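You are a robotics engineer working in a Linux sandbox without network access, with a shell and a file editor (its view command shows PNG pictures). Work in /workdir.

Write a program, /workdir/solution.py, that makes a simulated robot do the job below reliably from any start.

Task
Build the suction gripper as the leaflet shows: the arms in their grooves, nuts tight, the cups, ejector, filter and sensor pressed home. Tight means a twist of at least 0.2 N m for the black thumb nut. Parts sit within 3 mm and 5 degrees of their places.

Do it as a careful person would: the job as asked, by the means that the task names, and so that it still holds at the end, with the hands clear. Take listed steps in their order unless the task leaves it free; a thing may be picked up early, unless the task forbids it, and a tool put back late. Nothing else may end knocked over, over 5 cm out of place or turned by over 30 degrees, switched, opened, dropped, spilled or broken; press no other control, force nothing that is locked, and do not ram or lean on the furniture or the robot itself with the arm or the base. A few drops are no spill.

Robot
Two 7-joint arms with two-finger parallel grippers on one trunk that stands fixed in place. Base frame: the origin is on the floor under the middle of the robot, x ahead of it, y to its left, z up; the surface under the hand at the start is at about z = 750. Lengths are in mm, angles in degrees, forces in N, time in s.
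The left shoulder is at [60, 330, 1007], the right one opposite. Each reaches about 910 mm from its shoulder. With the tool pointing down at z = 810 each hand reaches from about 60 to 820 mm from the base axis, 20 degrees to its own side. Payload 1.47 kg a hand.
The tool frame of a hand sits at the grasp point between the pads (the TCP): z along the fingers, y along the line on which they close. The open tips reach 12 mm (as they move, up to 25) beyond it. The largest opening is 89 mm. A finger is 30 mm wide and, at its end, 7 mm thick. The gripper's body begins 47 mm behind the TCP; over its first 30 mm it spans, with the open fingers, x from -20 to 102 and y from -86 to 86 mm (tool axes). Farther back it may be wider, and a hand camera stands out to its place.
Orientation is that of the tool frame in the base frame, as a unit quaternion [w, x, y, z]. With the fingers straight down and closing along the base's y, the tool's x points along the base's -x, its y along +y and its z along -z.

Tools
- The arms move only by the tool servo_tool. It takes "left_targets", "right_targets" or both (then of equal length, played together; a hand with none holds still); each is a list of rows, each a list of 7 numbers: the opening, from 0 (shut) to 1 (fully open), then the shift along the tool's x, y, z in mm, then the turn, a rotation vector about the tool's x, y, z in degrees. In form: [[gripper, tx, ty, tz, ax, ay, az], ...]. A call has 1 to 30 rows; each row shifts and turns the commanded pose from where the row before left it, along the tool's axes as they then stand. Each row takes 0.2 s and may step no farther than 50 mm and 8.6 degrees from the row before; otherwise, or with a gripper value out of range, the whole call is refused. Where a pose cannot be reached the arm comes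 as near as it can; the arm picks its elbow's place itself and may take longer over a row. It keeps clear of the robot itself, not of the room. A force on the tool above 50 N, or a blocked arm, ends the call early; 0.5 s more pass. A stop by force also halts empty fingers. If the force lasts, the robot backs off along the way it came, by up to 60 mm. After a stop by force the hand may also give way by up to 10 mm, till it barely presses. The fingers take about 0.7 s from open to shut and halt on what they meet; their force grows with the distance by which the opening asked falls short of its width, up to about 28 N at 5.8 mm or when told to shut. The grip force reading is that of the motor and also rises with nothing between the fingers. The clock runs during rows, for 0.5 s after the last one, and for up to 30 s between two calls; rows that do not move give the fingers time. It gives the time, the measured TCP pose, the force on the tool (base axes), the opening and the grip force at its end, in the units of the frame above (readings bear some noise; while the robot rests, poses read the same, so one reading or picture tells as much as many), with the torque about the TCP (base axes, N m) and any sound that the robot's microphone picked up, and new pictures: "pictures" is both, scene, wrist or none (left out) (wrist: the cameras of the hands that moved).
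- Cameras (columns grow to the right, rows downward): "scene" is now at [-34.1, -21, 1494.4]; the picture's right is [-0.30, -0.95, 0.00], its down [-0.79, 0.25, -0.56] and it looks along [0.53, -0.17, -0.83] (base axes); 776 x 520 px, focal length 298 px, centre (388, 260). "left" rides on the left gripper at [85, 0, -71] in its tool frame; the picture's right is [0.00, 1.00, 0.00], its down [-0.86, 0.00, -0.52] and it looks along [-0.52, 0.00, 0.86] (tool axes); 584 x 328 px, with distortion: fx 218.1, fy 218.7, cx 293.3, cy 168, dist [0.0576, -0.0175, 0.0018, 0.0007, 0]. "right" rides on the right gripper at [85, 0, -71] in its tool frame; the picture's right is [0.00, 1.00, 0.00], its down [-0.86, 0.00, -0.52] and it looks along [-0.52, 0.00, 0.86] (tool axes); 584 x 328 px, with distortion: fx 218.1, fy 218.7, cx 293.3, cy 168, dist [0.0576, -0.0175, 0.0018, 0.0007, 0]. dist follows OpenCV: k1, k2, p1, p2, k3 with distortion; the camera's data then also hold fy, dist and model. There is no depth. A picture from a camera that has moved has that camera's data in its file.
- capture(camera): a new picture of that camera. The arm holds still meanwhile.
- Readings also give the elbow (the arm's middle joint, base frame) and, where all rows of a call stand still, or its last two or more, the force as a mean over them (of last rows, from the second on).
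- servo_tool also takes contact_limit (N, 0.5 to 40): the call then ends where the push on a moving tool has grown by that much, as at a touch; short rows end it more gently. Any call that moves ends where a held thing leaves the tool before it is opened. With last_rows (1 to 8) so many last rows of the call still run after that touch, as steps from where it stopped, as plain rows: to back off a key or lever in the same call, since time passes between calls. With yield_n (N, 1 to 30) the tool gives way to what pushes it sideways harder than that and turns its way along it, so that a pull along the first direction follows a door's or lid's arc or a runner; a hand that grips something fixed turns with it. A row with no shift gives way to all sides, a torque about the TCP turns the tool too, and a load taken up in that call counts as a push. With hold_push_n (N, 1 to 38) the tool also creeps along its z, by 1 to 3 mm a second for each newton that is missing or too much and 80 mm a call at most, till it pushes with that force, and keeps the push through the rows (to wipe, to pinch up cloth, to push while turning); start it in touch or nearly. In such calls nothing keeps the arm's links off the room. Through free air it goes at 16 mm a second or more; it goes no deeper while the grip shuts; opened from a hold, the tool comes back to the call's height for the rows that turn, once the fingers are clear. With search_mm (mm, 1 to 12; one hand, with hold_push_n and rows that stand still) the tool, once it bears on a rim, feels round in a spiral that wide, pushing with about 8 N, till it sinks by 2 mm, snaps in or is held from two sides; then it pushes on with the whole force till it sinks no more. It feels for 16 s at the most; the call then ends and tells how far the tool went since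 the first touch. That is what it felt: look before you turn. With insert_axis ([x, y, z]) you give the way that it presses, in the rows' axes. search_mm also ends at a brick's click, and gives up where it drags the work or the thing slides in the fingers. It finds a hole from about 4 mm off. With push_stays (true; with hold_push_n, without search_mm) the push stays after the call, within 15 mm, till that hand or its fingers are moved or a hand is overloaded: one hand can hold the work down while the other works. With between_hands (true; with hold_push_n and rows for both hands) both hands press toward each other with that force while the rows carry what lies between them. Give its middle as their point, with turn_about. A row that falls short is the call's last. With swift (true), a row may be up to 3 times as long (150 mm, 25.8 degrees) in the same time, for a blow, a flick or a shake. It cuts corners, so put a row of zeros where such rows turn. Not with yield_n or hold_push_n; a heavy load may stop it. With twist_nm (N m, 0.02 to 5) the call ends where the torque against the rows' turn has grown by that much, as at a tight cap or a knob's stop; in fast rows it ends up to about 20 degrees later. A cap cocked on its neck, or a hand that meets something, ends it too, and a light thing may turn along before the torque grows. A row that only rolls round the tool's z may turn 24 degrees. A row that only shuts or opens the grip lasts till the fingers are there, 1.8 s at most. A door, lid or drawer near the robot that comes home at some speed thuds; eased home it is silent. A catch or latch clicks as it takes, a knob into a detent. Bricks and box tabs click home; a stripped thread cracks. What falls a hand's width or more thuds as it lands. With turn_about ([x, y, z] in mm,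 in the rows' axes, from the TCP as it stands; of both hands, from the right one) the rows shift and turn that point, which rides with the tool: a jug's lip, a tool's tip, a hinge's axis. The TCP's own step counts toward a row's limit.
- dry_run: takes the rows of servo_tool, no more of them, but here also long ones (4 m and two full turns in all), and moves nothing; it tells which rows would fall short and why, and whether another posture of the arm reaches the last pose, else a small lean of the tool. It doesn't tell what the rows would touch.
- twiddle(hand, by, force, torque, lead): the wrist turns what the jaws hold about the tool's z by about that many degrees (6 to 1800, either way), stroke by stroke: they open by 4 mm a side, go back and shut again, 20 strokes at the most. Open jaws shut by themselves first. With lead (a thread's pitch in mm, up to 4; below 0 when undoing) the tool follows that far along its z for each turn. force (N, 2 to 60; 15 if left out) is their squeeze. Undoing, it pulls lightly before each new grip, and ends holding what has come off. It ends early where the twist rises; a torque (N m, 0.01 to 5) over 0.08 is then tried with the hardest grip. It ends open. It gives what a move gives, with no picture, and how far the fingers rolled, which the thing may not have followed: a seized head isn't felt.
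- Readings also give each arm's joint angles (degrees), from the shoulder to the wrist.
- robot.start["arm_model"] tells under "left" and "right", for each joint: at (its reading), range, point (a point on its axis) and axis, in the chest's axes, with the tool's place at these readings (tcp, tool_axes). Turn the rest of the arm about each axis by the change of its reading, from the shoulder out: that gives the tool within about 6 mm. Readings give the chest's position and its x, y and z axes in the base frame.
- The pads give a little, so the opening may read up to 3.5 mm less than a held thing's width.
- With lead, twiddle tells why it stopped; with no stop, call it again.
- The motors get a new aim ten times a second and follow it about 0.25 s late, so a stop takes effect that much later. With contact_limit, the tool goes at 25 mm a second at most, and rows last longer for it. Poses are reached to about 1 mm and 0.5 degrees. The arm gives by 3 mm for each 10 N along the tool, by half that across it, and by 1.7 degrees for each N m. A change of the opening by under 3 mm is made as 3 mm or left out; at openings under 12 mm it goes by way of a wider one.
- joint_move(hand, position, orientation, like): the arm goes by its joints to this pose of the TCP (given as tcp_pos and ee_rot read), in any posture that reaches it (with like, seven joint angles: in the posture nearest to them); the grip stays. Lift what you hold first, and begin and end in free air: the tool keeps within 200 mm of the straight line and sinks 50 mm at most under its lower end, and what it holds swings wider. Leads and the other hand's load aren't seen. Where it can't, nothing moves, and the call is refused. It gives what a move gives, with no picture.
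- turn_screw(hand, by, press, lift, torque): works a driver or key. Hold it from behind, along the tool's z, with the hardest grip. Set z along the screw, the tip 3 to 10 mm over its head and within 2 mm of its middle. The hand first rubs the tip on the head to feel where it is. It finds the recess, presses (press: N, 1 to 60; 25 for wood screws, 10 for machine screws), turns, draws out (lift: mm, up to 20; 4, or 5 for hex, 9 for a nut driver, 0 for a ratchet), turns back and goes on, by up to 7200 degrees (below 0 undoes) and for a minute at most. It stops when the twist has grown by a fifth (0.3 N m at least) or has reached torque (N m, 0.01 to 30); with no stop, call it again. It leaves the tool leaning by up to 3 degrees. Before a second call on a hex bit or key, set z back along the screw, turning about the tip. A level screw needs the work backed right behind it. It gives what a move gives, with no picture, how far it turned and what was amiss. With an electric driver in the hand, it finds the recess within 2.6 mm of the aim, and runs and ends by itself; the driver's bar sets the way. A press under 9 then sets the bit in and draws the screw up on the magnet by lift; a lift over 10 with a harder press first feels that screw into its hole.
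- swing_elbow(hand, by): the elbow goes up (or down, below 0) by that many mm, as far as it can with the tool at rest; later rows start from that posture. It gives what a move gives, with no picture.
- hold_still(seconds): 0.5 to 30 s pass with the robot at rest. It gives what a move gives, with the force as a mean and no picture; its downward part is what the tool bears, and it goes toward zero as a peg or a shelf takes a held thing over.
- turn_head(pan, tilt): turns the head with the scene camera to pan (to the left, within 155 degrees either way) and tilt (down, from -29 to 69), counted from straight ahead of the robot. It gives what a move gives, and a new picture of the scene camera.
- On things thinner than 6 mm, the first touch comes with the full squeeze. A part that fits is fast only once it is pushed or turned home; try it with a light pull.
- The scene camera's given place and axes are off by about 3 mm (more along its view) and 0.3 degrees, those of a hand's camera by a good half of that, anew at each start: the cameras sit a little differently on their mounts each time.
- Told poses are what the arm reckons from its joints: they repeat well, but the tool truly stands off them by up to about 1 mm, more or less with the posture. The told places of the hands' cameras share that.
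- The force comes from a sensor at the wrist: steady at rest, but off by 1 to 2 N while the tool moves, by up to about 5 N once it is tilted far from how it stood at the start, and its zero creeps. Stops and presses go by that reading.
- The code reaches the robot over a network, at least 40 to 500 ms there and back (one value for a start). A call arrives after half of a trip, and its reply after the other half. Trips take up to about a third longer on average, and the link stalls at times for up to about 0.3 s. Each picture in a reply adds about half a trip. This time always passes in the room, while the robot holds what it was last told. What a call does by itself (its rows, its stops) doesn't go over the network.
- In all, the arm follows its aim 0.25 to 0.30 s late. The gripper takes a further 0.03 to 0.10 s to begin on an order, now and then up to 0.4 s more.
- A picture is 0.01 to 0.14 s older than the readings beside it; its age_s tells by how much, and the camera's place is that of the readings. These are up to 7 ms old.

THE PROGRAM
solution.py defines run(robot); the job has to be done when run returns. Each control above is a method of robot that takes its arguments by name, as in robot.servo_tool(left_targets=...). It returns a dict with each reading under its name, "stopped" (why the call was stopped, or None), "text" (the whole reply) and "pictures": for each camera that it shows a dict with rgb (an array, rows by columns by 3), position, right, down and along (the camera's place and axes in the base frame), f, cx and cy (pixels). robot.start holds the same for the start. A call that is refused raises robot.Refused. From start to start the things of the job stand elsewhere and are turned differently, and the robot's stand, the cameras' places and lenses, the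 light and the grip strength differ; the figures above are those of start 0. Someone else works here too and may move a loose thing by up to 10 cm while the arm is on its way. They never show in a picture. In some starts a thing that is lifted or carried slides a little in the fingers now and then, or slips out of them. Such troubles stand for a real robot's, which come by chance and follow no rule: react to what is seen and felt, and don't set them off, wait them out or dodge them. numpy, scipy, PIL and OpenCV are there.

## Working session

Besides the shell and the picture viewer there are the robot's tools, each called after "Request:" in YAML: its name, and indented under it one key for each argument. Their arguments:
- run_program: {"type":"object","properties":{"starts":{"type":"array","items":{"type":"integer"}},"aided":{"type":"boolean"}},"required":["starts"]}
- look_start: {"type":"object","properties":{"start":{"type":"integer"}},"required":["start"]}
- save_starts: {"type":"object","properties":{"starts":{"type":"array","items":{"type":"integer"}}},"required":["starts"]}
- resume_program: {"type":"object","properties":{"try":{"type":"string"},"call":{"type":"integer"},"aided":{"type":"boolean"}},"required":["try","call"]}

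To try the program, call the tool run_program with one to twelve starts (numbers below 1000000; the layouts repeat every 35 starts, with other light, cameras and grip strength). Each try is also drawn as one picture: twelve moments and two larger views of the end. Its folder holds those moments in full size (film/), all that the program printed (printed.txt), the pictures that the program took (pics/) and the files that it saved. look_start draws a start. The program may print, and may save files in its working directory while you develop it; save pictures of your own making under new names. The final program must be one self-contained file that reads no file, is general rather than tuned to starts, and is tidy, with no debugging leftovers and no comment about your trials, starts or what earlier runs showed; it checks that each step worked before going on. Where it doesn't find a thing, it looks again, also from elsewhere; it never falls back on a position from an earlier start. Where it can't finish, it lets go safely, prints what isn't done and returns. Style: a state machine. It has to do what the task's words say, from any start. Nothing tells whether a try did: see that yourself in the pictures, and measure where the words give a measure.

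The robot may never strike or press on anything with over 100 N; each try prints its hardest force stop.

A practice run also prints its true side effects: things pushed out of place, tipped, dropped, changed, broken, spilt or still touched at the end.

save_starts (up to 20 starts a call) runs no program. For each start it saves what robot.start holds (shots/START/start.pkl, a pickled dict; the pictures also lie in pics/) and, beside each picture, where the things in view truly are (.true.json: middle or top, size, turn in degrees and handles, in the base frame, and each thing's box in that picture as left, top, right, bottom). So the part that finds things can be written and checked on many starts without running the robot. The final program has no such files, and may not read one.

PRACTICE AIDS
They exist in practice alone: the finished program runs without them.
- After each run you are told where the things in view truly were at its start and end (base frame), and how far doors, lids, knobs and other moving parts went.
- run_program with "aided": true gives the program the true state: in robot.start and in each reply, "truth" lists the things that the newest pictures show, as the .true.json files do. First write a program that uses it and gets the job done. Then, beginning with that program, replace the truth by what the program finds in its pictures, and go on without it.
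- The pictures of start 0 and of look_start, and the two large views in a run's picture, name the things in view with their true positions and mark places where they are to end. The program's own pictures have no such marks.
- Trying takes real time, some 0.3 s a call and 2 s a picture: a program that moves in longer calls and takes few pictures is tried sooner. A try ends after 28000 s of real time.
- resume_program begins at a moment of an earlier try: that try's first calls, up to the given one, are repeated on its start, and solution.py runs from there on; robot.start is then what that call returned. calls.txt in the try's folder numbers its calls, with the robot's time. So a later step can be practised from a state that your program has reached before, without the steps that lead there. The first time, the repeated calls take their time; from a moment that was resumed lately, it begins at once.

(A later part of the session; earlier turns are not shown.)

```bash
cd /workdir && sed -n 261,510p src/e_world.py
```

```text
        x0, x1, y0, y1 = PANEL[:4]
        rims = [(x0, x0 + 20, y0, y1, -1), (x0 - 20, x0, y0, y1, 1), (x1 - 20, x1, y0, y1, -1), (x1, x1 + 20, y0, y1, 1),
                (x0, x1, y0, y0 + 20, -1), (x0, x1, y0 - 20, y0, 1), (x0, x1, y1 - 20, y1, -1), (x0, x1, y1, y1 + 20, 1)]
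        score, pose = next(chart.places([(chart.layer(0, self.bareness), rims)], np.arange(-20, 21, 2)))
        if score > 1.3:
            self.board = self.body = pose
        return score > 1.3

    def find_leaflet(self, views):
        """Looks behind the board for the leaflet's foot."""
        chart = Chart([Patch(view, self.things([LEAFLET]), step=2) for view in views], self.board, (130, 330), (-400, 400))
        foot = [(0, 16, -205, 205, -3), (-16, 0, -205, 205, 3), (0, 16, 215, 240, 1), (0, 16, -240, -215, 1),
                (0, 16, 180, 205, -1), (0, 16, -205, -180, -1)]
        _, pose = next(chart.places([(chart.layer(-BOARD_THICKNESS, self.bareness), foot)], np.arange(-10, 11)))
        fit = Fit([(LEAFLET, LEAFLET_LEAN)], pose.shifted(-BOARD_THICKNESS * Z), (4, 4, 0.01, 0.01, 0.01, 1), chart.patches)
        self.leaflet = fit.solved().pose @ LEAFLET_LEAN

    def body_fit(self, views, shift, twist):
        arms = [slot for slot in self.mounted() if slot.kind.is_arm]
        rest = self.things([BODY] + [slot.part for slot in arms])
        level = Pose(self.board.rot @ spin(2, bearing(self.board.rot.T @ self.body.rot[:, 0])),
                     vec(*self.body.pos[:2], self.board.pos[2]))
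        return Fit([(BODY, Pose())] + [(slot.kind.solid, slot.place) for slot in arms], level,
                   (shift, shift, 0.6, 0.1, 0.1, twist), [Patch(view, rest, step=2) for view in views])

    def follow_body(self, views):
        """Corrects the body's pose, if the views show it near there."""
        fit = self.body_fit(views, 2, 0.7).solved((7, 5, 3, 2, 2))
        if fit.support > 0.4:
            self.move_body(fit.pose)
        return fit.support > 0.4

    def follow_board(self, views):
        patches = [Patch(view, self.things([KIT_BOARD]), step=2) for view in views]
        self.board = Fit([(KIT_BOARD, Pose())], self.board, (1.2, 1.2, 0.3, 0.02, 0.02, 0.05), patches).solved().pose

    def follow_arm(self, slot, views):
        """Corrects how a mounted arm lies in its groove."""
        patches = [Patch(view, self.things([slot.part]), step=2) for view in views]
        fit = Fit([(slot.kind.solid, Pose())], slot.part.pose, (0.4, 0.4, 0.2, 0.2, 0.15, 1), patches).solved()
        if fit.support > 0.4:
            self.put(slot.part, fit.pose, slot)

    def follow_part(self, slot, views):
        """Corrects the pose of the part in a slot; tells whether the views show it there."""
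        part, seat = slot.part, self.seat(slot)
        self.put(part, seat, slot)
        heights = np.unique([0, slot.slack, slot.entry / 2, slot.entry])
        if slot.kind.is_arm:
            guesses, spread = grid([0], [0], np.r_[heights, 5], [0], (0, -5, 5), (0, -5, 5)), vec(0.6, 0.6, 1, 1, 1, 2)
        else:
            guesses, spread = grid([0], [0], heights, (0, -10, 10), (0, -10, 10), [0]), vec(0.5, 0.5, 3, 3, 3, 0.01)
        pose, quality = self.trace(part, views, Fit([(slot.kind.solid, Pose())], seat, spread), guesses)
        self.put(part, pose, slot)
        return quality > self.STILL_THERE

    def find_seated(self, slot, views):
        """Looks whether a part that has gone missing sits in this slot."""
        self.parts.append(Part(slot.kind, self.seat(slot)))
        self.put(self.parts[-1], self.seat(slot), slot)
        if not self.follow_part(slot, views) or self.astray(slot):
            self.forget(slot.part)

    def misfit(self, slot):
        """How far the part in a slot is shifted and turned from its seat."""
        off = self.seat(slot).inverse() @ slot.part.pose
        return off.pos, norm(turn_of(off.rot)) if slot.kind.is_arm else angle(off.axis, Z)

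    def sits_well(self, slot, most_shift, most_turn):
        shift, turned_by = self.misfit(slot)
        return norm(shift) < most_shift and turned_by < most_turn

    def astray(self, slot):
        """Whether the part lies so that it can't be on its stud or nipple, or in its port."""
        shift, turned_by = self.misfit(slot)
        return norm(across(shift, Z)) > 3 or turned_by > 14

    def find_body(self, views):
        """Looks for the body all over the board."""
        rest = self.things([BODY] + [slot.part for slot in self.mounted()])
        chart = Chart([Patch(view, rest, step=2) for view in views], self.board, (-300, 260), (-350, 350))
        shapes = [(chart.evidence(67, SILVER), [(-16, 16, -130, 130, 2)]),
                  (chart.evidence(12, PLATE), [(30, 62, -86, 86, 1), (-50, -30, -86, 86, 1)]),
                  (chart.evidence(67, BLOCK), [(22, 40, 44, 68, 0.5), (-40, -22, 44, 68, 0.5)])]
        before = self.body
        self.move_body(next(chart.places(shapes, np.arange(-45, 46, 3)))[1])
        fit = self.body_fit(views, 5, 2).solved((5, 4, 3, 2))
        self.move_body(fit.pose if fit.support > 0.4 else before)
        return fit.support > 0.4

    def map_bench(self, views):
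        """Finds the board, the body and the leaflet exactly, and how the cameras truly sit on the hands."""
        if not self.find_board(views):
            return False
        for view in views + views:
            view.balance(self.things())
        rest = self.things([KIT_BOARD])
        board = Fit([(KIT_BOARD, Pose())], self.board, (5, 5, 0.4, 0.03, 0.03, 1.5),
                    [Patch(view, rest, step=2) for view in views])
        self.board = board.solved((8, 6, 4, 3)).pose
        if not self.find_body(views):
            return False
        body = self.body_fit(views, 5, 2)
        cameras, jaw_fits = {}, []
        for hand in dict.fromkeys(view.hand for view in views):
            cameras[hand] = Fit([], CAMERA_MOUNT, (1.2, 1.2, 2.2, 0.2, 0.2, 0.2))
            patches = [Patch(view, self.things(), step=2, jaws_hide=False) for view in views if view.hand is hand]
            jaw_fits.append(Fit([(fingers(patches[0].view.width), Pose())], Pose(), (0.2, 0.1, 0.2, 0.01, 0.01, 0.01),
                                patches[:3], carried=True))
        fit_edges([board, body, *jaw_fits], (8, 6, 4, 3, 2, 2), cameras)
        self.board, self.body = board.pose, body.pose
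        self.find_leaflet(views)
        self.lay_out()
        return board.support > 0.35 and body.support > 0.35

    def lay_out(self):
        """Works out the heights of what parts can lie on, of all that stands still, and of that without the cloth's fringe."""
        table = Relief.level(self.board.pos[2] - BOARD_THICKNESS)
        self.floor = table.plus([(Solid([PANEL, *RESTS]), self.board)])
        cloths = table.plus([(Solid(SURROUNDINGS.boxes[1:], SURROUNDINGS.cones), self.board)])
        self.bench, self.firm_bench = (relief.plus([(KIT_BOARD, self.board), (LEAFLET, self.leaflet)])
                                       for relief in (cloths, cloths.widened(-18)))
        Solid.skin.cache_clear()

    def best_views(self, views, point, count):
        """The views that show a point largest and with least in its way."""
        worth = []
        for view in views:
            pixels, depths = view.project(point + grid((-9, 9), (-9, 9), (0, 9)))
            seen = view.frames(pixels, 3) & (depths > 40)
            for solid, pose in (jaws(round(view.width)), view.tool), (BODY, self.body):
                seen &= solid.cast(pose, view.camera.pos, view.rays(pixels))[0] > depths - 15
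            worth.append(seen.mean() ** 2 / depths.mean() ** 2 if seen.mean() > 0.4 else 0)
        return [views[i] for i in np.argsort(worth)[::-1][:count] if worth[i]]

    def witnesses(self, kind, poses, margin, views, part=None, shades=()):
        around, things = poses(kind.solid.hull(margin)).reshape(-1, 3), self.things([part])
        return [Witness(view, things, kind.solid, around, 2200 if kind.is_arm else 1100, shades) for view in views]

    def settle(self, kind, guesses, views, part=None, rounds=WIDE):
        """The pose near the guesses at which a loose part best accounts for the views, and its quality."""
        witnesses = self.witnesses(kind, tumbled(kind, guesses), 2 * rounds[0][2] + 2, views, part)
        underside = kind.solid.skin(5)
        on_top = guesses[:, 2].mean() > self.board.pos[2] + 42
        floor = self.relief([part]) if on_top else self.floor.plus([(Solid(BODY.boxes[:1]), self.body)])

        def gaps_of(rows):
            return floor.gaps(tumbled(kind, rows)(underside)).min(-1)

        def tidy(rows, chosen):
            rested, dropped = chosen.T
            rows[rested] = at_rest(kind, rows[rested])
            rows[dropped, 2] -= gaps_of(rows[dropped])

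        def scores_of(rows):
            total = sum(witness.judge(tumbled(kind, rows))[0] for witness in witnesses)
            askew = np.minimum(norm(at_rest(kind, rows) - rows) / 5, 1) ** 2
            gaps = gaps_of(rows)
            buried = np.maximum(-gaps - 1, 0) + np.maximum(-self.bench.gaps(rows[:, :3]), 0)
            return total - abs(total) * (0.03 * askew + 0.02 * np.log1p((gaps / 1.5) ** 2) + 0.02 * buried)

        scale = vec(1, 1, 0.7, 0.25, 0.2, 1.5) if kind.is_arm else vec(1, 1, 0.7, 1.3, 0.8, 0)
        pose = tumbled(kind, evolve(scores_of, guesses, scale, rounds, tidy))
        return pose, quality_of(witnesses, pose)

    def trace(self, part, views, fit, guesses):
        """Follows a part that is held or mounted by the moves of a fit, not far beyond the guesses for them, and
        only if the edges bear that out. Gives its pose and the pose's quality."""
        shape, things = fit.members[0][1], self.things([part])
        low, high = guesses.min(0) - 2 * fit.spread, guesses.max(0) + 2 * fit.spread
        witnesses = self.witnesses(part.kind, fit.pose_after(guesses), 5, views, part, self.SHADES)
        area = sum(witness.judge(fit.pose)[1] for witness in witnesses)

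        def scores_of(rows):
            total = sum(witness.judge(fit.pose_after(rows) @ shape)[0] for witness in witnesses)
            return total - 0.05 * area * np.log1p((rows / fit.spread) ** 2).sum(-1)

        row = evolve(scores_of, guesses, np.minimum(fit.spread, (1, 1, 1, 2, 2, 2)), self.NARROW,
                     lambda rows, _: np.clip(rows, low, high, out=rows))
        around = fit.pose_after(np.array([0 * row, row]))(part.kind.solid.hull(8)).reshape(-1, 3)
        fit.patches = [Patch(view, things, around) for view in views]
        moved = copy.copy(fit)
        moved.moved, moved.spread = row, np.maximum(fit.spread, abs(row) / 2)
        if moved.solved((2.5, 2, 2)).support > fit.solved((2.5, 2, 2)).support + 0.02 * norm(row / fit.spread) - 0.04:
            fit = moved
        return fit.pose, quality_of(witnesses, fit.pose @ shape)

    def outlined(self, part, views):
        """The fit of a part to the edges alone, which also show where it glares or mirrors."""
        patches = [Patch(view, self.things([part]), part.pose(part.kind.solid.hull(8))) for view in views]
        return Fit([(part.kind.solid, Pose())], part.pose, (1, 1, 0.3, 1, 1, 1), patches, Pose(pos=part.middle)).solved()

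    def stands_out(self, part, views, least):
        """Whether a part has a vivid colour, or this share of its edges shows: cloth and shadows can look like the others."""
        return part.kind.colour in (BLUE, ORANGE, RED, GREEN) or self.outlined(part, views).support > least

    def refresh(self, part, view):
        """Corrects a loose part's pose from a close view, if that shows it near there."""
        kind = part.kind
        bulk = Pose(part.pose.rot, part.pose(bulk_of(kind)))
        known = np.tile(guess_of(kind, part.pose), (6, 1))
        pose, quality = self.settle(kind, np.r_[known, all_ways(kind, bulk)], [view], part)
        if quality < self.THERE:
            fit = self.outlined(part, [view])
            if fit.support > self.OUTLINED:
                self.put(part, fit.pose, part.slot)
            return fit.support > self.OUTLINED
        stayed = norm(pose(bulk_of(kind)) - bulk.pos) < 6
        part.views = [view] + (part.views[:3] if stayed else [])
        end_for_end = pose @ Pose().turned(spin(1, 180), bulk_of(kind))
        rivals = [guess_of(kind, rival) for rival in (pose, end_for_end, part.pose if stayed else pose)]
        pose, _ = self.settle(kind, np.array(2 * rivals), part.views, part, self.CLOSE)
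        self.put(part, pose, part.slot if norm(pose.pos - part.pose.pos) < 6 else None)
        return self.stands_out(part, [view], 0.27)

    def weed(self, views):
        """Forgets the loose parts that the views show not to be at their places."""
        for part in self.loose():
            chosen = self.best_views(views, part.middle, 2)
            if (chosen and quality_of(self.witnesses(part.kind, part.pose, 2, chosen, part), part.pose) < -0.5
                    and self.outlined(part, chosen).support < self.OUTLINED):
                self.forget(part)

    def detect(self, views, height=10, leniency=0):
        """Looks in the views, at about this height over the board, for the parts whose places aren't known."""
        chart = Chart([Patch(view, self.things(), step=2) for view in views], self.board, *self.WORK_AREA)
        for kind in filter(self.missing, KINDS):
            if kind.is_arm:
                layer = np.maximum(chart.evidence(height - 6, kind.colour), chart.evidence(height + 7, kind.colour))
                half = kind.solid.high[0]
                figure = [(-half, half, -7, 7, 1), (-half, half, 18, 26, -0.15), (-half, half, -26, -18, -0.15)]
                places = chart.places([(layer, figure)], np.arange(0, 180, 4), apart=25)
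            else:
                places = chart.places([(chart.evidence(height, kind.colour), [(-9, 9, -9, 9, 1)])], [0])
            found = []
            for score, place in itertools.islice(places, self.missing(kind) + 14):
                if score < (0.1 if self.missing(kind) > 0 else 0.6):
                    break
                place = place.shifted((height + 2) * Z)
                taken = [norm(part.pose(part.kind.solid.skin(5)) - place.pos).min() for part in self.parts]
                chosen = self.best_views(views, place.pos, 4)
                if min(taken, default=99) < 9 or not chosen or self.bench.gaps(place.pos) < -12:
                    continue
                pose, quality = self.settle(kind, all_ways(kind, place), chosen)
                part = Part(kind, pose, chosen)
                if quality > self.THERE and self.stands_out(part, chosen, 0.5 - leniency):
                    found.append((quality, part))
                    self.parts.append(part)
            for _, part in sorted(found, key=lambda pair: pair[0])[:max(0, -self.missing(kind))]:
                self.parts.remove(part)
```

```bash
cd /workdir && cat src/f_plan.py
```

```text
# ---------------------------------------------------------------- planning

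TIP = 25.0          # how far the fingers reach beyond the TCP when they hold a part
HOVER = 55.0        # from how far off a grasp is looked at
STOPOVER = 10.0     # the cost of setting a part down for a new grip


def thinned(points, spacing):
    return points[np.unique(np.round(points / spacing), axis=0, return_index=True)[1]]


@functools.lru_cache(maxsize=None)
def gripper_points(width):
    """Points on the fingertips, on the rest of the gripper, and on the wrist."""
    tips = jaws(width).skin(5.5)
    rest = np.r_[jaws(width).skin(12), PALM.skin(16)]
    wrist = grid((-100, -50, 0, 50, 100), (-30, 30), (-200, -250))
    return thinned(tips[tips[:, 2] > -15], 3), thinned(rest[rest[:, 2] < -8], 9), wrist


class Room:
    """What the gripper has to keep clear of: with a margin or, snugly, with hardly any and brushing the cloth."""

    def __init__(self, world, without, more=()):
        self.reliefs = {snug: [world.relief(without, snug).plus(more).widened(by) for by in margins]
                        for snug, margins in ((False, (4, 10, 30)), (True, (2, 6, 26)))}

    def gaps(self, tools, width, snug, least, target=()):
        """How far the gripper is above things at each pose; it isn't worked out in full under least.
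        The target counts for the fingertips alone, without a margin round it."""
        reliefs = [self.reliefs[snug][0].plus(target), *self.reliefs[snug][1:]]
        gaps = np.full(len(tools), np.inf)
        for relief, points, spare in zip(reliefs, gripper_points(round(width)), (0, 3, 20)):
            todo = np.flatnonzero(gaps >= least)
            for batch in np.array_split(todo, len(todo) // 400 + 1):
                gaps[batch] = np.minimum(gaps[batch], relief.gaps(tools[batch](points)).min(-1) - spare)
        return gaps


@dataclass
class Hold:
    """A way for a hand to hold a part at some pose."""
    cost: float
    side: str
    tool: Pose
    grip: Pose              # the tool in the part's frame
    joints: np.ndarray
    opening: float

    @property
    def hover(self):
        return self.tool.shifted(HOVER * way_out(self.tool))


def way_out(tool):
    """The steepest way along which a part slides out from between the pads."""
    return unit(across(Z, tool.rot[..., 1]))


@dataclass
class Grips:
    """Poses of the tool in a part's frame, with their costs."""
    kind: Kind
    tools: Pose
    costs: np.ndarray
    span: float = None      # what the jaws open round, if not the part's width

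    def __post_init__(self):
        self.span = self.kind.width if self.span is None else self.span
        self.shut = self.kind.squashed or self.span

    def spun(self, pose):
        """The poses that look like this one, as the part is alike all round or from both ends."""
        spins = np.arange(0, 360, 180 if self.kind.is_arm else 15)
        if not self.kind.is_arm and 50 < angle(pose.axis, Z) < 130:
            pose = tumbled(self.kind, guess_of(self.kind, pose))
            spins = grid((0, 180), (0, -6, 6, -13, 13, -22, 22, -32, 32)).sum(1)
        return pose @ Pose(spin(2, spins))

    def holds(self, room, pose, least, sides=tuple(SHOULDER), bias=None):
        """For each side, the best hold with each grip on a part at this pose, as one Hold of arrays.
        least is the gap that the fingers should keep over things."""
        tools = Pose.stack([self.spun(pose)[:, None] @ self.tools])
        lean, roll = angle(tools.axis, -Z), abs(90 - angle(tools.rot[..., 1], Z))
        costs = np.where((lean < 61.5) & (roll < 36), (lean / 40) ** 2 + (roll / 15) ** 2, np.inf)
        costs += np.resize(self.costs, len(tools))
        todo = np.flatnonzero(np.isfinite(costs))
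        _, samples, groups = np.unique(np.round(np.c_[tools.rot[todo].reshape(-1, 9) * 20, tools.pos[todo] / 50]),
                                       axis=0, return_index=True, return_inverse=True)
        reach = {side: np.full(len(tools), np.inf) for side in sides}
        for side in sides:
            nearer = tools[todo[samples]].shifted(5 * unit(SHOULDER[side] - pose.pos))
            reach[side][todo] = best_posture(side, nearer, HOVER)[1][groups.ravel()]
        todo = np.flatnonzero(np.isfinite(np.min(list(reach.values()), 0)))
        openings = np.zeros(len(tools))
        tight, openings[todo] = self._tightness(room, pose, tools[todo], least)
        costs[todo] += tight
        found, count = {}, len(self.tools)
        for side in sides:
            own = np.where(np.isfinite(reach[side]), costs, np.inf) + (bias(side, tools) if bias else 0)
            best = (own + reach[side]).reshape(-1, count).argmin(0) * count + np.arange(count)
            joints, total, todo = np.zeros((count, 7)), own[best], np.isfinite(own[best])
            joints[todo], awkward = best_posture(side, tools[best[todo]], HOVER)
            total[todo] += awkward
            found[side] = Hold(total, side, tools[best], self.tools, joints, openings[best])
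        return found

    def _tightness(self, room, pose, tools, least):
        """The cost of how near to things the gripper comes at each pose, and the opening to come with."""
        costs, openings = np.full(len(tools), np.inf), np.zeros(len(tools))
        target, out, floor = [(self.kind.solid, pose)], way_out(tools), least - 1.7
        shut = room.gaps(tools, self.shut, True, floor)
        for more, snug, dearer in (22, False, 0), (11, False, 2.5), (7, True, 7):
            opening = self.span and self.span + more
            todo = np.flatnonzero((shut >= floor) & (costs > dearer))
            gaps = np.minimum(shut[todo], room.gaps(tools[todo], opening, snug, floor, target))
            for off in 15, 45:
                swept = (out[todo, 2] < 0.99) & (gaps >= floor)
                on_way = tools[todo[swept]].shifted(off * out[todo[swept]])
                gaps[swept] = np.minimum(gaps[swept], room.gaps(on_way, opening, snug, floor, target))
            cost = dearer + 0.4 * np.maximum(least + 2.5 - gaps, 0) + 2.5 * np.maximum(least - gaps, 0)
            better = (gaps >= floor) & (cost < costs[todo])
            costs[todo[better]], openings[todo[better]] = cost[better], opening
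        return costs, openings


def best_hold(holds, extra=None):
    """The cheapest of the holds, counting extra for each side and grip; None if there is none."""
    totals = {side: hold.cost + (extra[side] if extra else 0) for side, hold in holds.items()}
    side = min(totals, key=lambda side: totals[side].min())
    hold, i = holds[side], totals[side].argmin()
    if np.isfinite(totals[side][i]):
        return Hold(totals[side][i], side, hold.tool[i], hold.grip[i], hold.joints[i], hold.opening[i])


def pinch(kind, tool):
    """Shuts the pads on a part from a pose in its frame: gives the centred pose and what it costs to carry
    the part so, or None if the pads would have no sure hold."""
    skin = kind.solid.skin(1.5)
    points = tool.inverse()(skin)
    x, y, z = points.T
    inset = np.min([15 - abs(x), TIP - z, z - TIP + 36, FULL_OPENING / 2 - abs(y)], 0)
    crest = (skin[:, 2] <= 14) | (abs(skin[:, 1]) < 0.1) if kind.is_arm else abs(skin[:, 0]) < 0.1
    patches, reaches, depth = [], [], np.inf
    for side in y, -y:
        reaches.append(min(side[inset > -3.5].max(initial=-99), kind.squashed / 2 or 99))
        touching = crest & (inset > 2) & (side > reaches[-1] - (0.4 if kind.is_arm else 1))
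        patches.append(points[touching][:, ::2])
        depth = min(depth, inset[touching].max(initial=0))
    if not depth or sum(reaches) > kind.width + 8 or ((z < -40) & (abs(y) < 60) & (x > -45) & (x < 115)).any():
        return None
    centres = np.array([patch.mean(0) for patch in patches])
    skew = norm(centres[0] - centres[1]) / sum(reaches)
    if not 0 <= skew < 0.5:
        return None
    centre, shift = centres.mean(0), (reaches[0] - reaches[1]) / 2
    extent = min(3.5 * norm(patch.std(0)) for patch in patches)
    lever = norm(tool.inverse()(kind.solid.middle) - vec(centre[0], shift, centre[1]))
    cost = 10 / (2 + extent) + 8 / depth + (lever / 30) ** 2 + (centre[0] / 10) ** 2 + 6 * skew
    return tool @ Pose(pos=shift * Y), cost


def squeezed(kind, pose, width):
    """A part's pose in the tool's frame once the pads have shut to this width: an arm's bar rolls toward lying flat."""
    if not kind.is_arm or abs(pose.rot[1, 0]) > 0.5:
        return pose
    askew = 45 - (np.degrees(np.arctan2(pose.rot[1, 2], pose.rot[1, 1])) + 45) % 90
    rolled = pose @ Pose(pos=7 * Z) @ Pose(spin(0, -askew * np.linspace(0, 1, 20))) @ Pose(pos=-7 * Z)
    return rolled[abs(np.ptp(rolled(kind.solid.corners[0])[..., 1], axis=-1) - width).argmin()]


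def aimed(rots, anchor, places):
    """Tool poses with each rotation that bring the anchor to each of the places (x, depth) on the pads."""
    spots = np.c_[places[:, 0], np.zeros(len(places)), TIP - places[:, 1]]
    return Pose.stack([Pose(rots, anchor)[:, None] @ Pose(pos=-spots)])


@functools.lru_cache(maxsize=None)
def carrying_grips(kind):
    height = kind.tips + 6
    if kind.is_arm:
        lean, roll = grid(np.arange(-45, 46, 15), np.arange(-105, 106, 15)).T
        tools = [aimed(spin(0, roll) @ spin(1, 180 + lean), vec(x, 0, height), grid([0], np.arange(0, 16, 3)))
                 for x in (0, -25, 25, -50, 50)]
        yaw, lean = grid((-90, 90), np.arange(-105, 106, 15)).T
        tools.append(aimed(spin(2, yaw) @ spin(1, 180 + lean), vec(kind.reach, 0, 29),
                           grid(np.arange(-12, 13, 4), np.arange(-3, 16, 2))))
    else:
        places = grid(np.arange(-15, 16, 5), np.arange(-12, 22, 3))
        places[:, 1] += places[:, 0] / 5 % 3
        tools = [aimed(spin(1, 180 + np.arange(-165, 181, 15)), height * Z, places)]
    tools, costs = zip(*filter(None, (pinch(kind, tool) for tool in Pose.stack(tools))))
    return Grips(kind, Pose.stack(tools), np.array(costs))


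def endwise_grips(kind):
    """Grips on both ends of a part that lies."""
    leans, places = np.arange(-60, 61, 15), grid(np.arange(-10, 11, 5), (4, 6, 9))
    rots = np.concatenate([spin(2, leans) @ np.array([sign * Y, sign * Z, X]).T for sign in (1, -1)])
    costs = np.tile((places[:, 0] / 6) ** 2 + 12 / places[:, 1], len(rots))
    return Grips(kind, aimed(rots, kind.solid.middle, places), costs, span=kind.solid.high[2])


def turning_grips():
    """Grips with the tool's axis on a nut's."""
    leans = vec(0, -1.5, 1.5, -3, 3, -5, 5)
    return Grips(NUT, aimed(spin(1, 180 + leans), 13 * Z, grid([0], [8])), leans ** 2)


def seating_grips(kind):
    """Grips on a cup that stands on its nipple."""
    leans = np.arange(-18, 19, 3)
    return Grips(kind, aimed(spin(1, 180 + leans), kind.solid.high[2] * Z, grid([0], [kind.solid.high[2] - kind.tips])),
                 (leans / 6) ** 2)


def pressing_grips(kind):
    """Poses of the shut fingertips a little above a fitting."""
    leans = np.arange(-24, 25, 6)
    return Grips(kind, aimed(spin(1, 180 + leans), kind.solid.high[2] * Z, grid([0], [-9])), (leans / 8) ** 2, span=0)


def mounting_cost(kind, grips):
    """How ill the grips suit putting a part into its slot."""
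    tips = grips(TIP * Z)[..., 2]
    off = grips.inverse()((kind.tips + 6) * Z)
    return ((angle(grips.axis, -Z) / kind.lean) ** 2 + ((90 - angle(grips.rot[..., 1], Z)) / 6) ** 2
            + ((tips - kind.tips) / 6) ** 2 + (off[..., 0] / 12) ** 2 + (off[..., 1] / 6) ** 2)


@dataclass(eq=False)
class Stop:
    """A place to let a part go: a slot, or a free spot where it then comes to rest."""
    pose: Pose
    rest: Pose
    slot: Slot = None
    cost: float = 0.0       # of all that remains to be done from there


class Route:
    """The cheapest way to get a part into a slot, with stops for new grips where they pay; or, if it has to wait,
    to put it aside for that. Further stops are only weighed while the way is dear without them."""

    def __init__(self, world, part, slot, bias):
        self.world, self.part, self.bias = world, part, bias
        self.waits = part.kind is not slot.kind
        self.slot = next(other for other in world.slots if other.kind is part.kind and not other.part)
        self.grips = carrying_grips(part.kind)
        self.room = Room(world, [part])
        self.stops, self.stages, self.leads_on = [], 0, True
        # For each side and grip, the cost from this grasp on, and from a later one on.
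        self.onward, self.later = ({side: np.full(len(self.grips.tools), np.inf) for side in SHOULDER} for _ in range(2))

    def free_spot(self):
        """A place on the bare table before the board with room round it."""
        relief, table = self.world.relief([self.part]), self.world.board.pos[2] - BOARD_THICKNESS
        spots = grid(np.arange(320, 471, 10), np.arange(-350, 351, 10), [table])
        size = norm(self.part.kind.solid.high - self.part.kind.solid.low) / 2
        worth = -0.1 * norm(spots - vec(420, -300 if self.waits else 0, table))
        for over, margin, weight in (1, 15, 4), (BOARD_THICKNESS + 1, 70, 1):
            room = cv2.distanceTransform((relief.heights < table + over).view(np.uint8), cv2.DIST_L2, 5) * Relief.CELL
            worth += weight * np.minimum(room.ravel()[relief.cells(spots)], size + margin)
        return spots[worth.argmax()]

    def rests(self, upright):
        """Yields, for each way to leave the part standing or lying, the stops that end in it."""
        kind, world, spot = self.part.kind, self.world, self.free_spot()

        def resting(yaw, tilt, drop=0):
            pose = tumbled(kind, np.r_[spot, yaw, (0, tilt) if kind.is_arm else (tilt, 0)])
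            return pose.shifted((spot[2] + drop - pose(kind.solid.skin(1.5))[:, 2].min()) * Z)

        if upright and kind in FITTINGS:
            taken = [other.pose.pos for other in world.parts]
            for socket in world.sockets:
                if norm(taken - world.seat(socket).pos).min() > 25:
                    yield [Stop(world.seat(socket), world.seat(socket), socket)]
        elif upright:
            for yaw in (0, 90) if kind.is_arm else (0,):
                yield [Stop(resting(yaw, tilt, abs(tilt) / 8), resting(yaw, 0), cost=(tilt / 15) ** 2)
                       for tilt in ((0, -12, 12, -24, 24) if kind.is_arm else (0,))]
        else:
            tilt = max(rest for rest in kind.rests if rest < 180)
            for yaw in range(0, 360, 45) if kind.is_arm else range(30, 360, 60):
                yield [Stop(resting(yaw, tilt + more), resting(yaw, tilt), cost=abs(more) / 6)
                       for more in ((0, -15) if kind.is_arm else (0, 12))]

    def deepen(self):
        """Weighs the next stops: the slot itself, then standing rests, then lying ones."""
        self.stages += 1
        seat = self.world.seat(self.slot)
        stops = [Stop(seat, seat, self.slot)] if self.stages == 1 else []
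        for group in self.rests(self.stages == 2) if self.stages > 1 else ():
            again = best_hold(self.grips.holds(self.room, group[0].rest, 2.2), self.later)
            for stop in group if again else ():
                stop.cost += STOPOVER + again.cost
                stops.append(stop)
        allowed = self.stages > 1 or not self.waits
        for stop in stops:
            for side, hold in self.placings(stop, self.grips.tools, 1).items():
                self.later[side] = np.minimum(self.later[side], hold.cost)
                if allowed:
                    self.onward[side] = np.minimum(self.onward[side], hold.cost)
        self.stops += stops * allowed

    def placings(self, stop, tools, least, sides=tuple(SHOULDER)):
        kind = self.part.kind
        costs = stop.cost + (mounting_cost(kind, tools) if stop.slot else np.zeros(len(tools)))
        return Grips(kind, tools, costs).holds(self.room, stop.pose, least, sides, self.bias)

    def enough(self, hold):
        return self.stages == 3 or hold and hold.cost < 6 + (STOPOVER + 5) * self.stages

    def pick(self):
        """The best hold on the part as it lies. Failing that, one that only serves to lay it elsewhere, or None."""
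        kind, room = self.part.kind, Room(self.world, [self.part])
        holds = self.grips.holds(room, self.part.pose, 2.2, bias=self.bias)
        while best_hold(holds) and not self.enough(best_hold(holds, self.onward)):
            self.deepen()
        hold = best_hold(holds, self.onward)
        self.leads_on = bool(hold)
        hold = hold or best_hold(holds)
        if not hold and not kind.is_arm:
            hold = best_hold(endwise_grips(kind).holds(room, self.part.pose, 2.2, bias=self.bias))
        return hold

    def place(self, side, grip):
        """The best stop for the part as a hand now holds it, and the hold there; None if there is none."""
        options = []
        while True:
            options += [(stop, best_hold(self.placings(stop, grip[None], 0, [side])))
                        for stop in self.stops[len(options):]]
            best = min((option for option in options if option[1]), key=lambda option: option[1].cost, default=None)
            if self.enough(best and best[1]):
                return best
            self.deepen()


def will_be_shadowed(world, part):
    """Whether the part will be hard to get at once those before it are mounted."""
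    last = max(number for number, slot in enumerate(world.slots) if slot.kind is part.kind)
    ghosts = [(slot.kind.solid, world.seat(slot)) for slot in world.slots[:last] if not slot.part]
    if min((norm(across(pose(solid.skin(5)) - part.middle, Z)).min() for solid, pose in ghosts), default=999) > 110:
        return False
    now, later = (best_hold(carrying_grips(part.kind).holds(Room(world, world.loose(), things), part.pose, 2.2))
                  for things in ([], ghosts))
    return not later or bool(now) and later.cost > now.cost + 5


def lies_on(upper, lower):
    def overhang(one, other):
        points = one.pose(one.kind.solid.skin(3))
        gaps = Relief.level(0).plus([other.thing]).gaps(points)
        return ((gaps > -1) & (gaps < 60)).sum()

    return norm(upper.middle - lower.middle) < 180 and overhang(upper, lower) > max(10, overhang(lower, upper))


def errands(world, slot):
    """Yields the parts that may be taken next toward filling a slot, the most fitting first: those that are to be
    saved from being built over, those that lie on a wanted one, the wanted ones, and their neighbours."""
    loose = sorted(world.loose(), key=lambda part: -part.middle[1])
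    for part in loose:
        part.stays_free = part.stays_free or not will_be_shadowed(world, part)
        if not part.stays_free:
            yield part
    wanted = [part for part in loose if part.kind is slot.kind]
    for part in wanted:
        yield from (other for other in loose if other is not part and lies_on(other, part))
        yield part
    for part in wanted:
        distances = {other: norm(other.pose(other.kind.solid.skin(5)) - part.middle).min() for other in loose}
        yield from (other for other in sorted(loose, key=distances.get) if other not in wanted and distances[other] < 90)


class Pilot:
    """Takes the hands through free air; the idle one waits at its side."""
    LIFTS = grid((0, 60), (0,), (60, 130, 200))

    def __init__(self, world, hands):
        self.world, self.hands = world, hands

    @staticmethod
    def outward(hand):
        return vec(1, 1 if hand.side == 'left' else -1, 1)

    def park(self, hand):
        pose = Pose(spin(2, 180 + 40 * self.outward(hand)[1]) @ DOWN, vec(300, 560, 1080) * self.outward(hand))
        if norm(hand.pose.pos - pose.pos) > 20:
            self.fly(hand, pose, best_posture(hand.side, pose[None])[0][0])

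    def travel(self, hand, goal, like, load=None):
        for other in self.hands.values():
            if other is not hand:
                self.park(other)
        self.fly(hand, goal, like, load)

    def lifted(self, hand, pose, like):
        """Postures with the tool above a pose, some of them drawn toward the shoulder."""
        back = unit(across(SHOULDER[hand.side] - pose.pos, Z))
        return list(postures_near(hand.side, pose.shifted(self.LIFTS[:, :1] * back + self.LIFTS[:, 2:] * Z), like))

    def fly(self, hand, goal, like, load=None):
        """Goes to goal by the cheapest of some ways over postures above its two ends and one high up."""
        end = postures_near(hand.side, goal[None], like)
        if not len(end):
            raise NoWay(f'the {hand.side} hand can not reach its aim')
        home = Pose(spin(2, 180) @ DOWN, vec(400, 220, 1100) * self.outward(hand))
        layers = [[hand.joints], self.lifted(hand, hand.pose, hand.joints), list(best_posture(hand.side, home[None])[0]),
                  self.lifted(hand, goal, end[0]), list(end)]
        relief = self.world.relief([load])
        reliefs = relief.widened(4), relief.widened(24)
        points = thinned(np.vstack(gripper_points(round(hand.width))), 10)
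        if load:
            points = np.r_[points, thinned((hand.pose.inverse() @ load.pose)(load.kind.solid.skin(5)), 7)]
        ways = [(0.0, layers[0])]
        for layer in layers[1:]:
            ways += [min(((cost + self.leg_cost(hand, way[-1], joints, points, reliefs), way + [joints])
                          for cost, way in ways), key=lambda pair: pair[0]) for joints in layer]
        cost, way = ways[-1]
        if not np.isfinite(cost):
            raise NoWay(f'the {hand.side} hand has no free way to its aim')
        for start, end in itertools.pairwise(way):
            for joints in np.linspace(start, end, 6 if self.strays(hand, start, end) else 2)[1:]:
                hand.swing(joints)

    @staticmethod
    def strays(hand, start, end):
        """Whether the tool would swing too wide or too low for a single move by the joints."""
        path = forward(hand.side, np.linspace(start, end, 20))[0].pos
        line = path[-1] - path[0]
        along = np.clip(dot(path - path[0], line) / max(dot(line, line), 1), 0, 1)
        return norm(path - path[0] - along[:, None] * line).max() > 180 or path[:, 2].min() < path[(0, -1), 2].min() - 42

    def leg_cost(self, hand, start, end, points, reliefs):
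        """The cost of a move by the joints: inf if it would touch things."""
        change = abs(end - start).max()
        points = forward(hand.side, np.linspace(start, end, int(min(change, 60)) + 4))[0](points)
        close, wide = (relief.gaps(points).min(-1) for relief in reliefs)
        if close.min() < min(10, close[0] - 1, close[-1] - 1):
            return np.inf
        steps = norm(np.diff(points[:, ::20], axis=0)).max(-1)
        return 1 + 20 * self.strays(hand, start, end) + change / 60 + np.clip(1 - wide[1:] / 30, 0, 1) @ steps / 20
```

```bash
cd /workdir && cat src/z_debug.py && cat tmp/lg.sh tmp/looks.py && ls runs | tr '\n' ' ' | tail -c 900
```

```text
# ======== debugging wrapper (not part of the final program)
import sys,os,pickle,time,builtins,traceback
np.set_printoptions(precision=1,suppress=True,linewidth=200)
OPT=eval(open('/workdir/tmp/opt.txt').read())
_log=open('log.txt','w');_looks=open('looks.pkl','wb');_t0=time.time();JOB=None;NCALL=[0];NLOOK=[0];TRUTH=[None]
def log(*a): builtins.print(*a,file=_log,flush=True)
def print(*a): log('PRINT',*a,traceback.format_exc() if sys.exception() and not isinstance(sys.exception(),Mishap) else '');builtins.print(*a) if 'in place' not in a[0] else 0
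KIND_OF={'long silver arm':LONG_ARM,'short black arm':SHORT_ARM,'black thumb nut':NUT,'blue bellows cup':BLUE_CUP,'orange flat cup':ORANGE_CUP,'red ejector':EJECTOR,'white filter':FILTER,'green vacuum sensor':SENSOR}
_call=Link.call
def _logged(self,name,**k):
    NCALL[0]+=1;t=self.reply['time_s']
    if t>OPT.get('sim_limit',3300) or time.time()-_t0>OPT.get('real_limit',6600): raise TimeoutError('debug limit')
    if name=='twiddle' and OPT.get('notwiddle'): NCALL[0]-=1;return dict(stopped='torque')
    r=_call(self,name,**k)
    if name=='capture': TRUTH[0]=r.get('truth');_logged.pic=r['pictures'][k['camera']];return r
    side=k.get('hand') or ('left' if 'left_targets' in k else 'right');rows=k.get(side+'_targets')
    txt=[l for l in r['text'].split('\n') if not any(l.startswith(p) for p in('left','right','time_s','chest','head','truth','stopped:'))]
    txt=' | '.join(txt).replace('the force on the tool changed by as much as was asked; the commanded pose now lies on the row\'s line, as far along as the tool got','TOUCH').replace('; the commanded pose is now the measured one','')[:200]
    log('  #%d'%NCALL[0],name[:5],side[0],'' if rows is None else 'n%d d%s'%(len(rows),JOB.hands[side].aim.rot@np.sum(rows,0)[1:4]),'T%.1f'%(r['time_s']-t),'p',np.array(r[side+'_tcp_pos']),'F',np.array(r[side+'_force']),'w',r[side+'_grip_width'],txt)
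    return r
Link.call=_logged
def _p(p): return None if p is None else (np.array(p.rot),np.array(p.pos))
def _state(j):
    w=j.world;sl=w.slots+w.sockets
    return dict(board=_p(w.board),body=_p(w.body),leaflet=_p(w.leaflet),parts=[(KINDS.index(p.kind),_p(p.pose),sl.index(p.slot) if p.slot else None) for p in w.parts],
      flags=[(s.fast,s.done) for s in sl],part=w.parts.index(j.part) if j.part in w.parts else None,held=_p(j.held),side=j.hand.side,width=j.hand.width,cams={s:(_p(h.camera),h.tint) for s,h in j.hands.items()},
      slot=sl.index(j.slot) if j.slot else None,stop=sl.index(j.stop.slot) if j.stop and j.stop.slot else None,state=j.now,call=NCALL[0],truth=TRUTH[0])
_look=Job.look
def _look2(self):
    v=_look(self);d=_state(self);pic=dict(_logged.pic);pic['rgb']=cv2.imencode('.png',np.ascontiguousarray(pic['rgb']))[1];d['picture']=pic
    pickle.dump(d,_looks);_looks.flush();log('  #%d look %d'%(NCALL[0],NLOOK[0]));NLOOK[0]+=1;return v
Job.look=_look2
def vs_truth(part,pose=None):
    pose=pose or part.pose;m=pose(part.kind.solid.middle);T=[t for t in TRUTH[0] or [] if KIND_OF.get(t['name']) is part.kind and 'centre' in t]
    s='est %s tilt %.1f yaw %.1f'%(m,angle(pose.axis,Z),guess_of(part.kind,pose)[3])
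    if T: t=min(T,key=lambda t:norm(m-t['centre']));s+=' | true err %s tilt %s yaw %s'%(m-t['centre'],t['tilt'],t['yaw'])
    return s
def _wrap(cls,name,after):
    f=getattr(cls,name)
    def g(self,*a,**k):
        t=time.process_time();r=f(self,*a,**k);s=after(self,r,*a,**k)
        if s: log('     ',name,s,'(%.1fs)'%(time.process_time()-t))
        return r
    setattr(cls,name,g)
def _hold(h): return 'none' if not h else '%s c%.1f lean %.0f alpha %.0f roll %.0f open %.0f at %s'%(h.side,h.cost,angle(h.tool.axis,-Z),angle(h.grip.axis,-Z),90-angle(h.tool.rot[:,1],Z),h.opening,h.tool.pos)
_wrap(World,'trace',lambda w,r,part,*a,**k:'%s q%.1f %s'%(part.kind.name,r[1],vs_truth(part,r[0])))
_wrap(World,'refresh',lambda w,r,part,v:'%s %s %s'%(part.kind.name,r,vs_truth(part)))
_wrap(World,'follow_body',lambda w,r,v:'%s %s yaw %.2f'%(r,w.body.pos,bearing(w.body.rot[:,0])))
_wrap(World,'follow_arm',lambda w,r,s,v:'%s %.1f'%(s.place.pos-s.seat.pos,bearing(s.place.rot[:,0])))
_wrap(World,'detect',lambda w,r,*a:'missing %s'%[(k.name,w.missing(k)) for k in KINDS if w.missing(k)])
_wrap(World,'follow_part',lambda w,r,s,v:'%s %s %.1f'%(s.name,*w.misfit(s)))
_wrap(Route,'pick',lambda s,r:'%s %s -> %s stages %d: %s'%(s.part.kind.name,s.part.middle,s.slot and s.slot.name,s.stages,_hold(r)))
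_wrap(Route,'place',lambda s,r,*a:'none' if not r else '%s tilt %.0f %s'%(r[0].slot and r[0].slot.name,angle(r[0].pose.axis,Z),_hold(r[1])))
_wrap(Job,'line_up',lambda s,r,*a:'off %.2f'%r)
def _named(name):
    f=getattr(Job,name)
    def g(self):
        self.now=name;log('%s  t=%.0f real=%.0f cpu=%.0f call=%d'%(name.upper(),self.link.reply['time_s'],time.time()-_t0,time.process_time(),NCALL[0]))
        if name=='choose': pickle.dump(_state(self),open('state_%d.pkl'%NCALL[0],'wb'))
        if name=='choose' and OPT.get('until') and self.world.slots[OPT['until']-1].done: return self.finish
        r=f(self)
        if name=='verify' and OPT.get('notwiddle') and self.slot.kind is NUT and self.slot.fast: self.slot.done=True
        return r
    setattr(Job,name,g)
for _n in 'survey search choose approach grasp carry set_down lay_down let_go mount insert verify fasten inspect recover finish'.split(): _named(_n)
def _restore(j,d):
    w=j.world;sl=w.slots+w.sockets;w.board,w.body,w.leaflet=[Pose(*d[k]) for k in('board','body','leaflet')];w.lay_out()
    for k,p,s in d['parts']: w.parts.append(Part(KINDS[k],Pose(*p)));w.put(w.parts[-1],Pose(*p),None if s is None else sl[s])
    for s,f in zip(sl,d['flags']): s.fast,s.done=f;s.tried=bool(s.part)
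    for s,h in j.hands.items(): h.camera,h.tint=Pose(*d['cams'][s][0]),d['cams'][s][1]
    j.hand=j.hands[d['side']];j.count['tours']=1
def run(robot):
    global JOB
    JOB=Job(robot);JOB.now='start'
    if OPT.get('resume'):
        _restore(JOB,pickle.load(open(OPT['resume'],'rb')));Job.survey=Job.choose
        for h in JOB.hands.values(): h.opening=h.width
    try: JOB.run()
    except Exception: log(traceback.format_exc());builtins.print(traceback.format_exc()[-600:])
    log('END t=%.0f real=%.0f cpu=%.0f'%(JOB.link.reply['time_s'],time.time()-_t0,time.process_time()))
#!/bin/bash
# lg.sh run from to : compact log
sed -n "$2,$3p" /workdir/runs/$1/log.txt | grep -v "follow_body True\|detect missing \[\]" | sed -e 's/  */ /g; s/\[ /[/g; s/ ([0-9.]*s)//; s/ real=[0-9]* cpu=[0-9]*//; s/stopped in row \([0-9]*\) ([a-z]* hand): /@\1 /; s/servo //' | cut -c1-${4:-210}
# exec after off.py: load(run) -> list of dicts; build(d) -> (W, view, part, held)
def load(run):
    out=[];f=open(glob.glob('/workdir/runs/%s/looks.pkl'%run)[0],'rb')
    while True:
        try: out.append(pickle.load(f))
        except EOFError: return out
_laid={}
def world_from(d):
    w=World();sl=w.slots+w.sockets;w.board,w.body,w.leaflet=[d[k] and Pose(*d[k]) for k in('board','body','leaflet')]
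    if w.leaflet:
        key=tuple(w.leaflet.pos)
        if key not in _laid: w.lay_out();_laid.clear();_laid[key]=(w.floor,w.bench,w.firm_bench)
        w.floor,w.bench,w.firm_bench=_laid[key]
    for k,p,s in d['parts']: w.parts.append(Part(KINDS[k],Pose(*p)));w.put(w.parts[-1],Pose(*p),None if s is None else sl[s])
    for s,f in zip(sl,d['flags']): s.fast,s.done=f
    return w
def view_from(d,w,cams=None):
    h=FakeHand(d['side']);h.width=d['width'];c=(cams or d['cams'])[d['side']];h.camera,h.tint=Pose(*c[0]),c[1]
    pic=dict(d['picture']);pic['rgb']=cv2.imdecode(pic['rgb'],1);v=View(h,pic)
    if w.board: v.balance(w.things())
    return v
def show(run,numbers,zoom=3,size=45,plain=True,cols=4,out='/workdir/tmp/o.png',at=None):
    L=load(run);ims=[]
    for n in numbers:
        d=L[n];w=world_from(d);v=view_from(d,w)
        c=vec(*at) if at is not None else w.parts[d['part']].middle if d['part'] is not None else None
        around=None if c is None or not size else c+grid(*[(-size,size)]*3)
        if plain: ims.append(overlay(v,[],zoom,around))
        ims.append(overlay(v,w.things([SURROUNDINGS]),zoom,around));cv2.putText(ims[-1],'%d %s'%(n,d['state']),(3,14),0,.5,(0,255,0))
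    cv2.imwrite(out,tile(ims,cols))
002_start1 004_start8 005_start8 006_start0 006_start1 006_start11 006_start23 007_start26 008_start26 008_start61 009_start131 009_start166 009_start201 009_start26 009_start61 009_start96 010_start122 010_start17 010_start52 010_start87 011_start350 011_start361 011_start363 011_start366 011_start373 011_start382 012_start22 012_start26 013_start0 013_start14 013_start26 013_start4 013_start5 013_start6 013_start8 013_start9 014_start13 014_start16 014_start20 014_start27 014_start30 014_start32 014_start34 014_start35 014_start36 014_start43 014_start46 014_start58 015_start20 015_start22 015_start26 015_start34 015_start43 015_start58 016_start22 016_start26 016_start43 016_start8 017_start10 017_start12 017_start19 017_start2 017_start21 017_start25 017_start28 017_start29 017_start31 017_start33 017_start67 017_start7 mock_0 mock_22 mock_26 mock_32 
```

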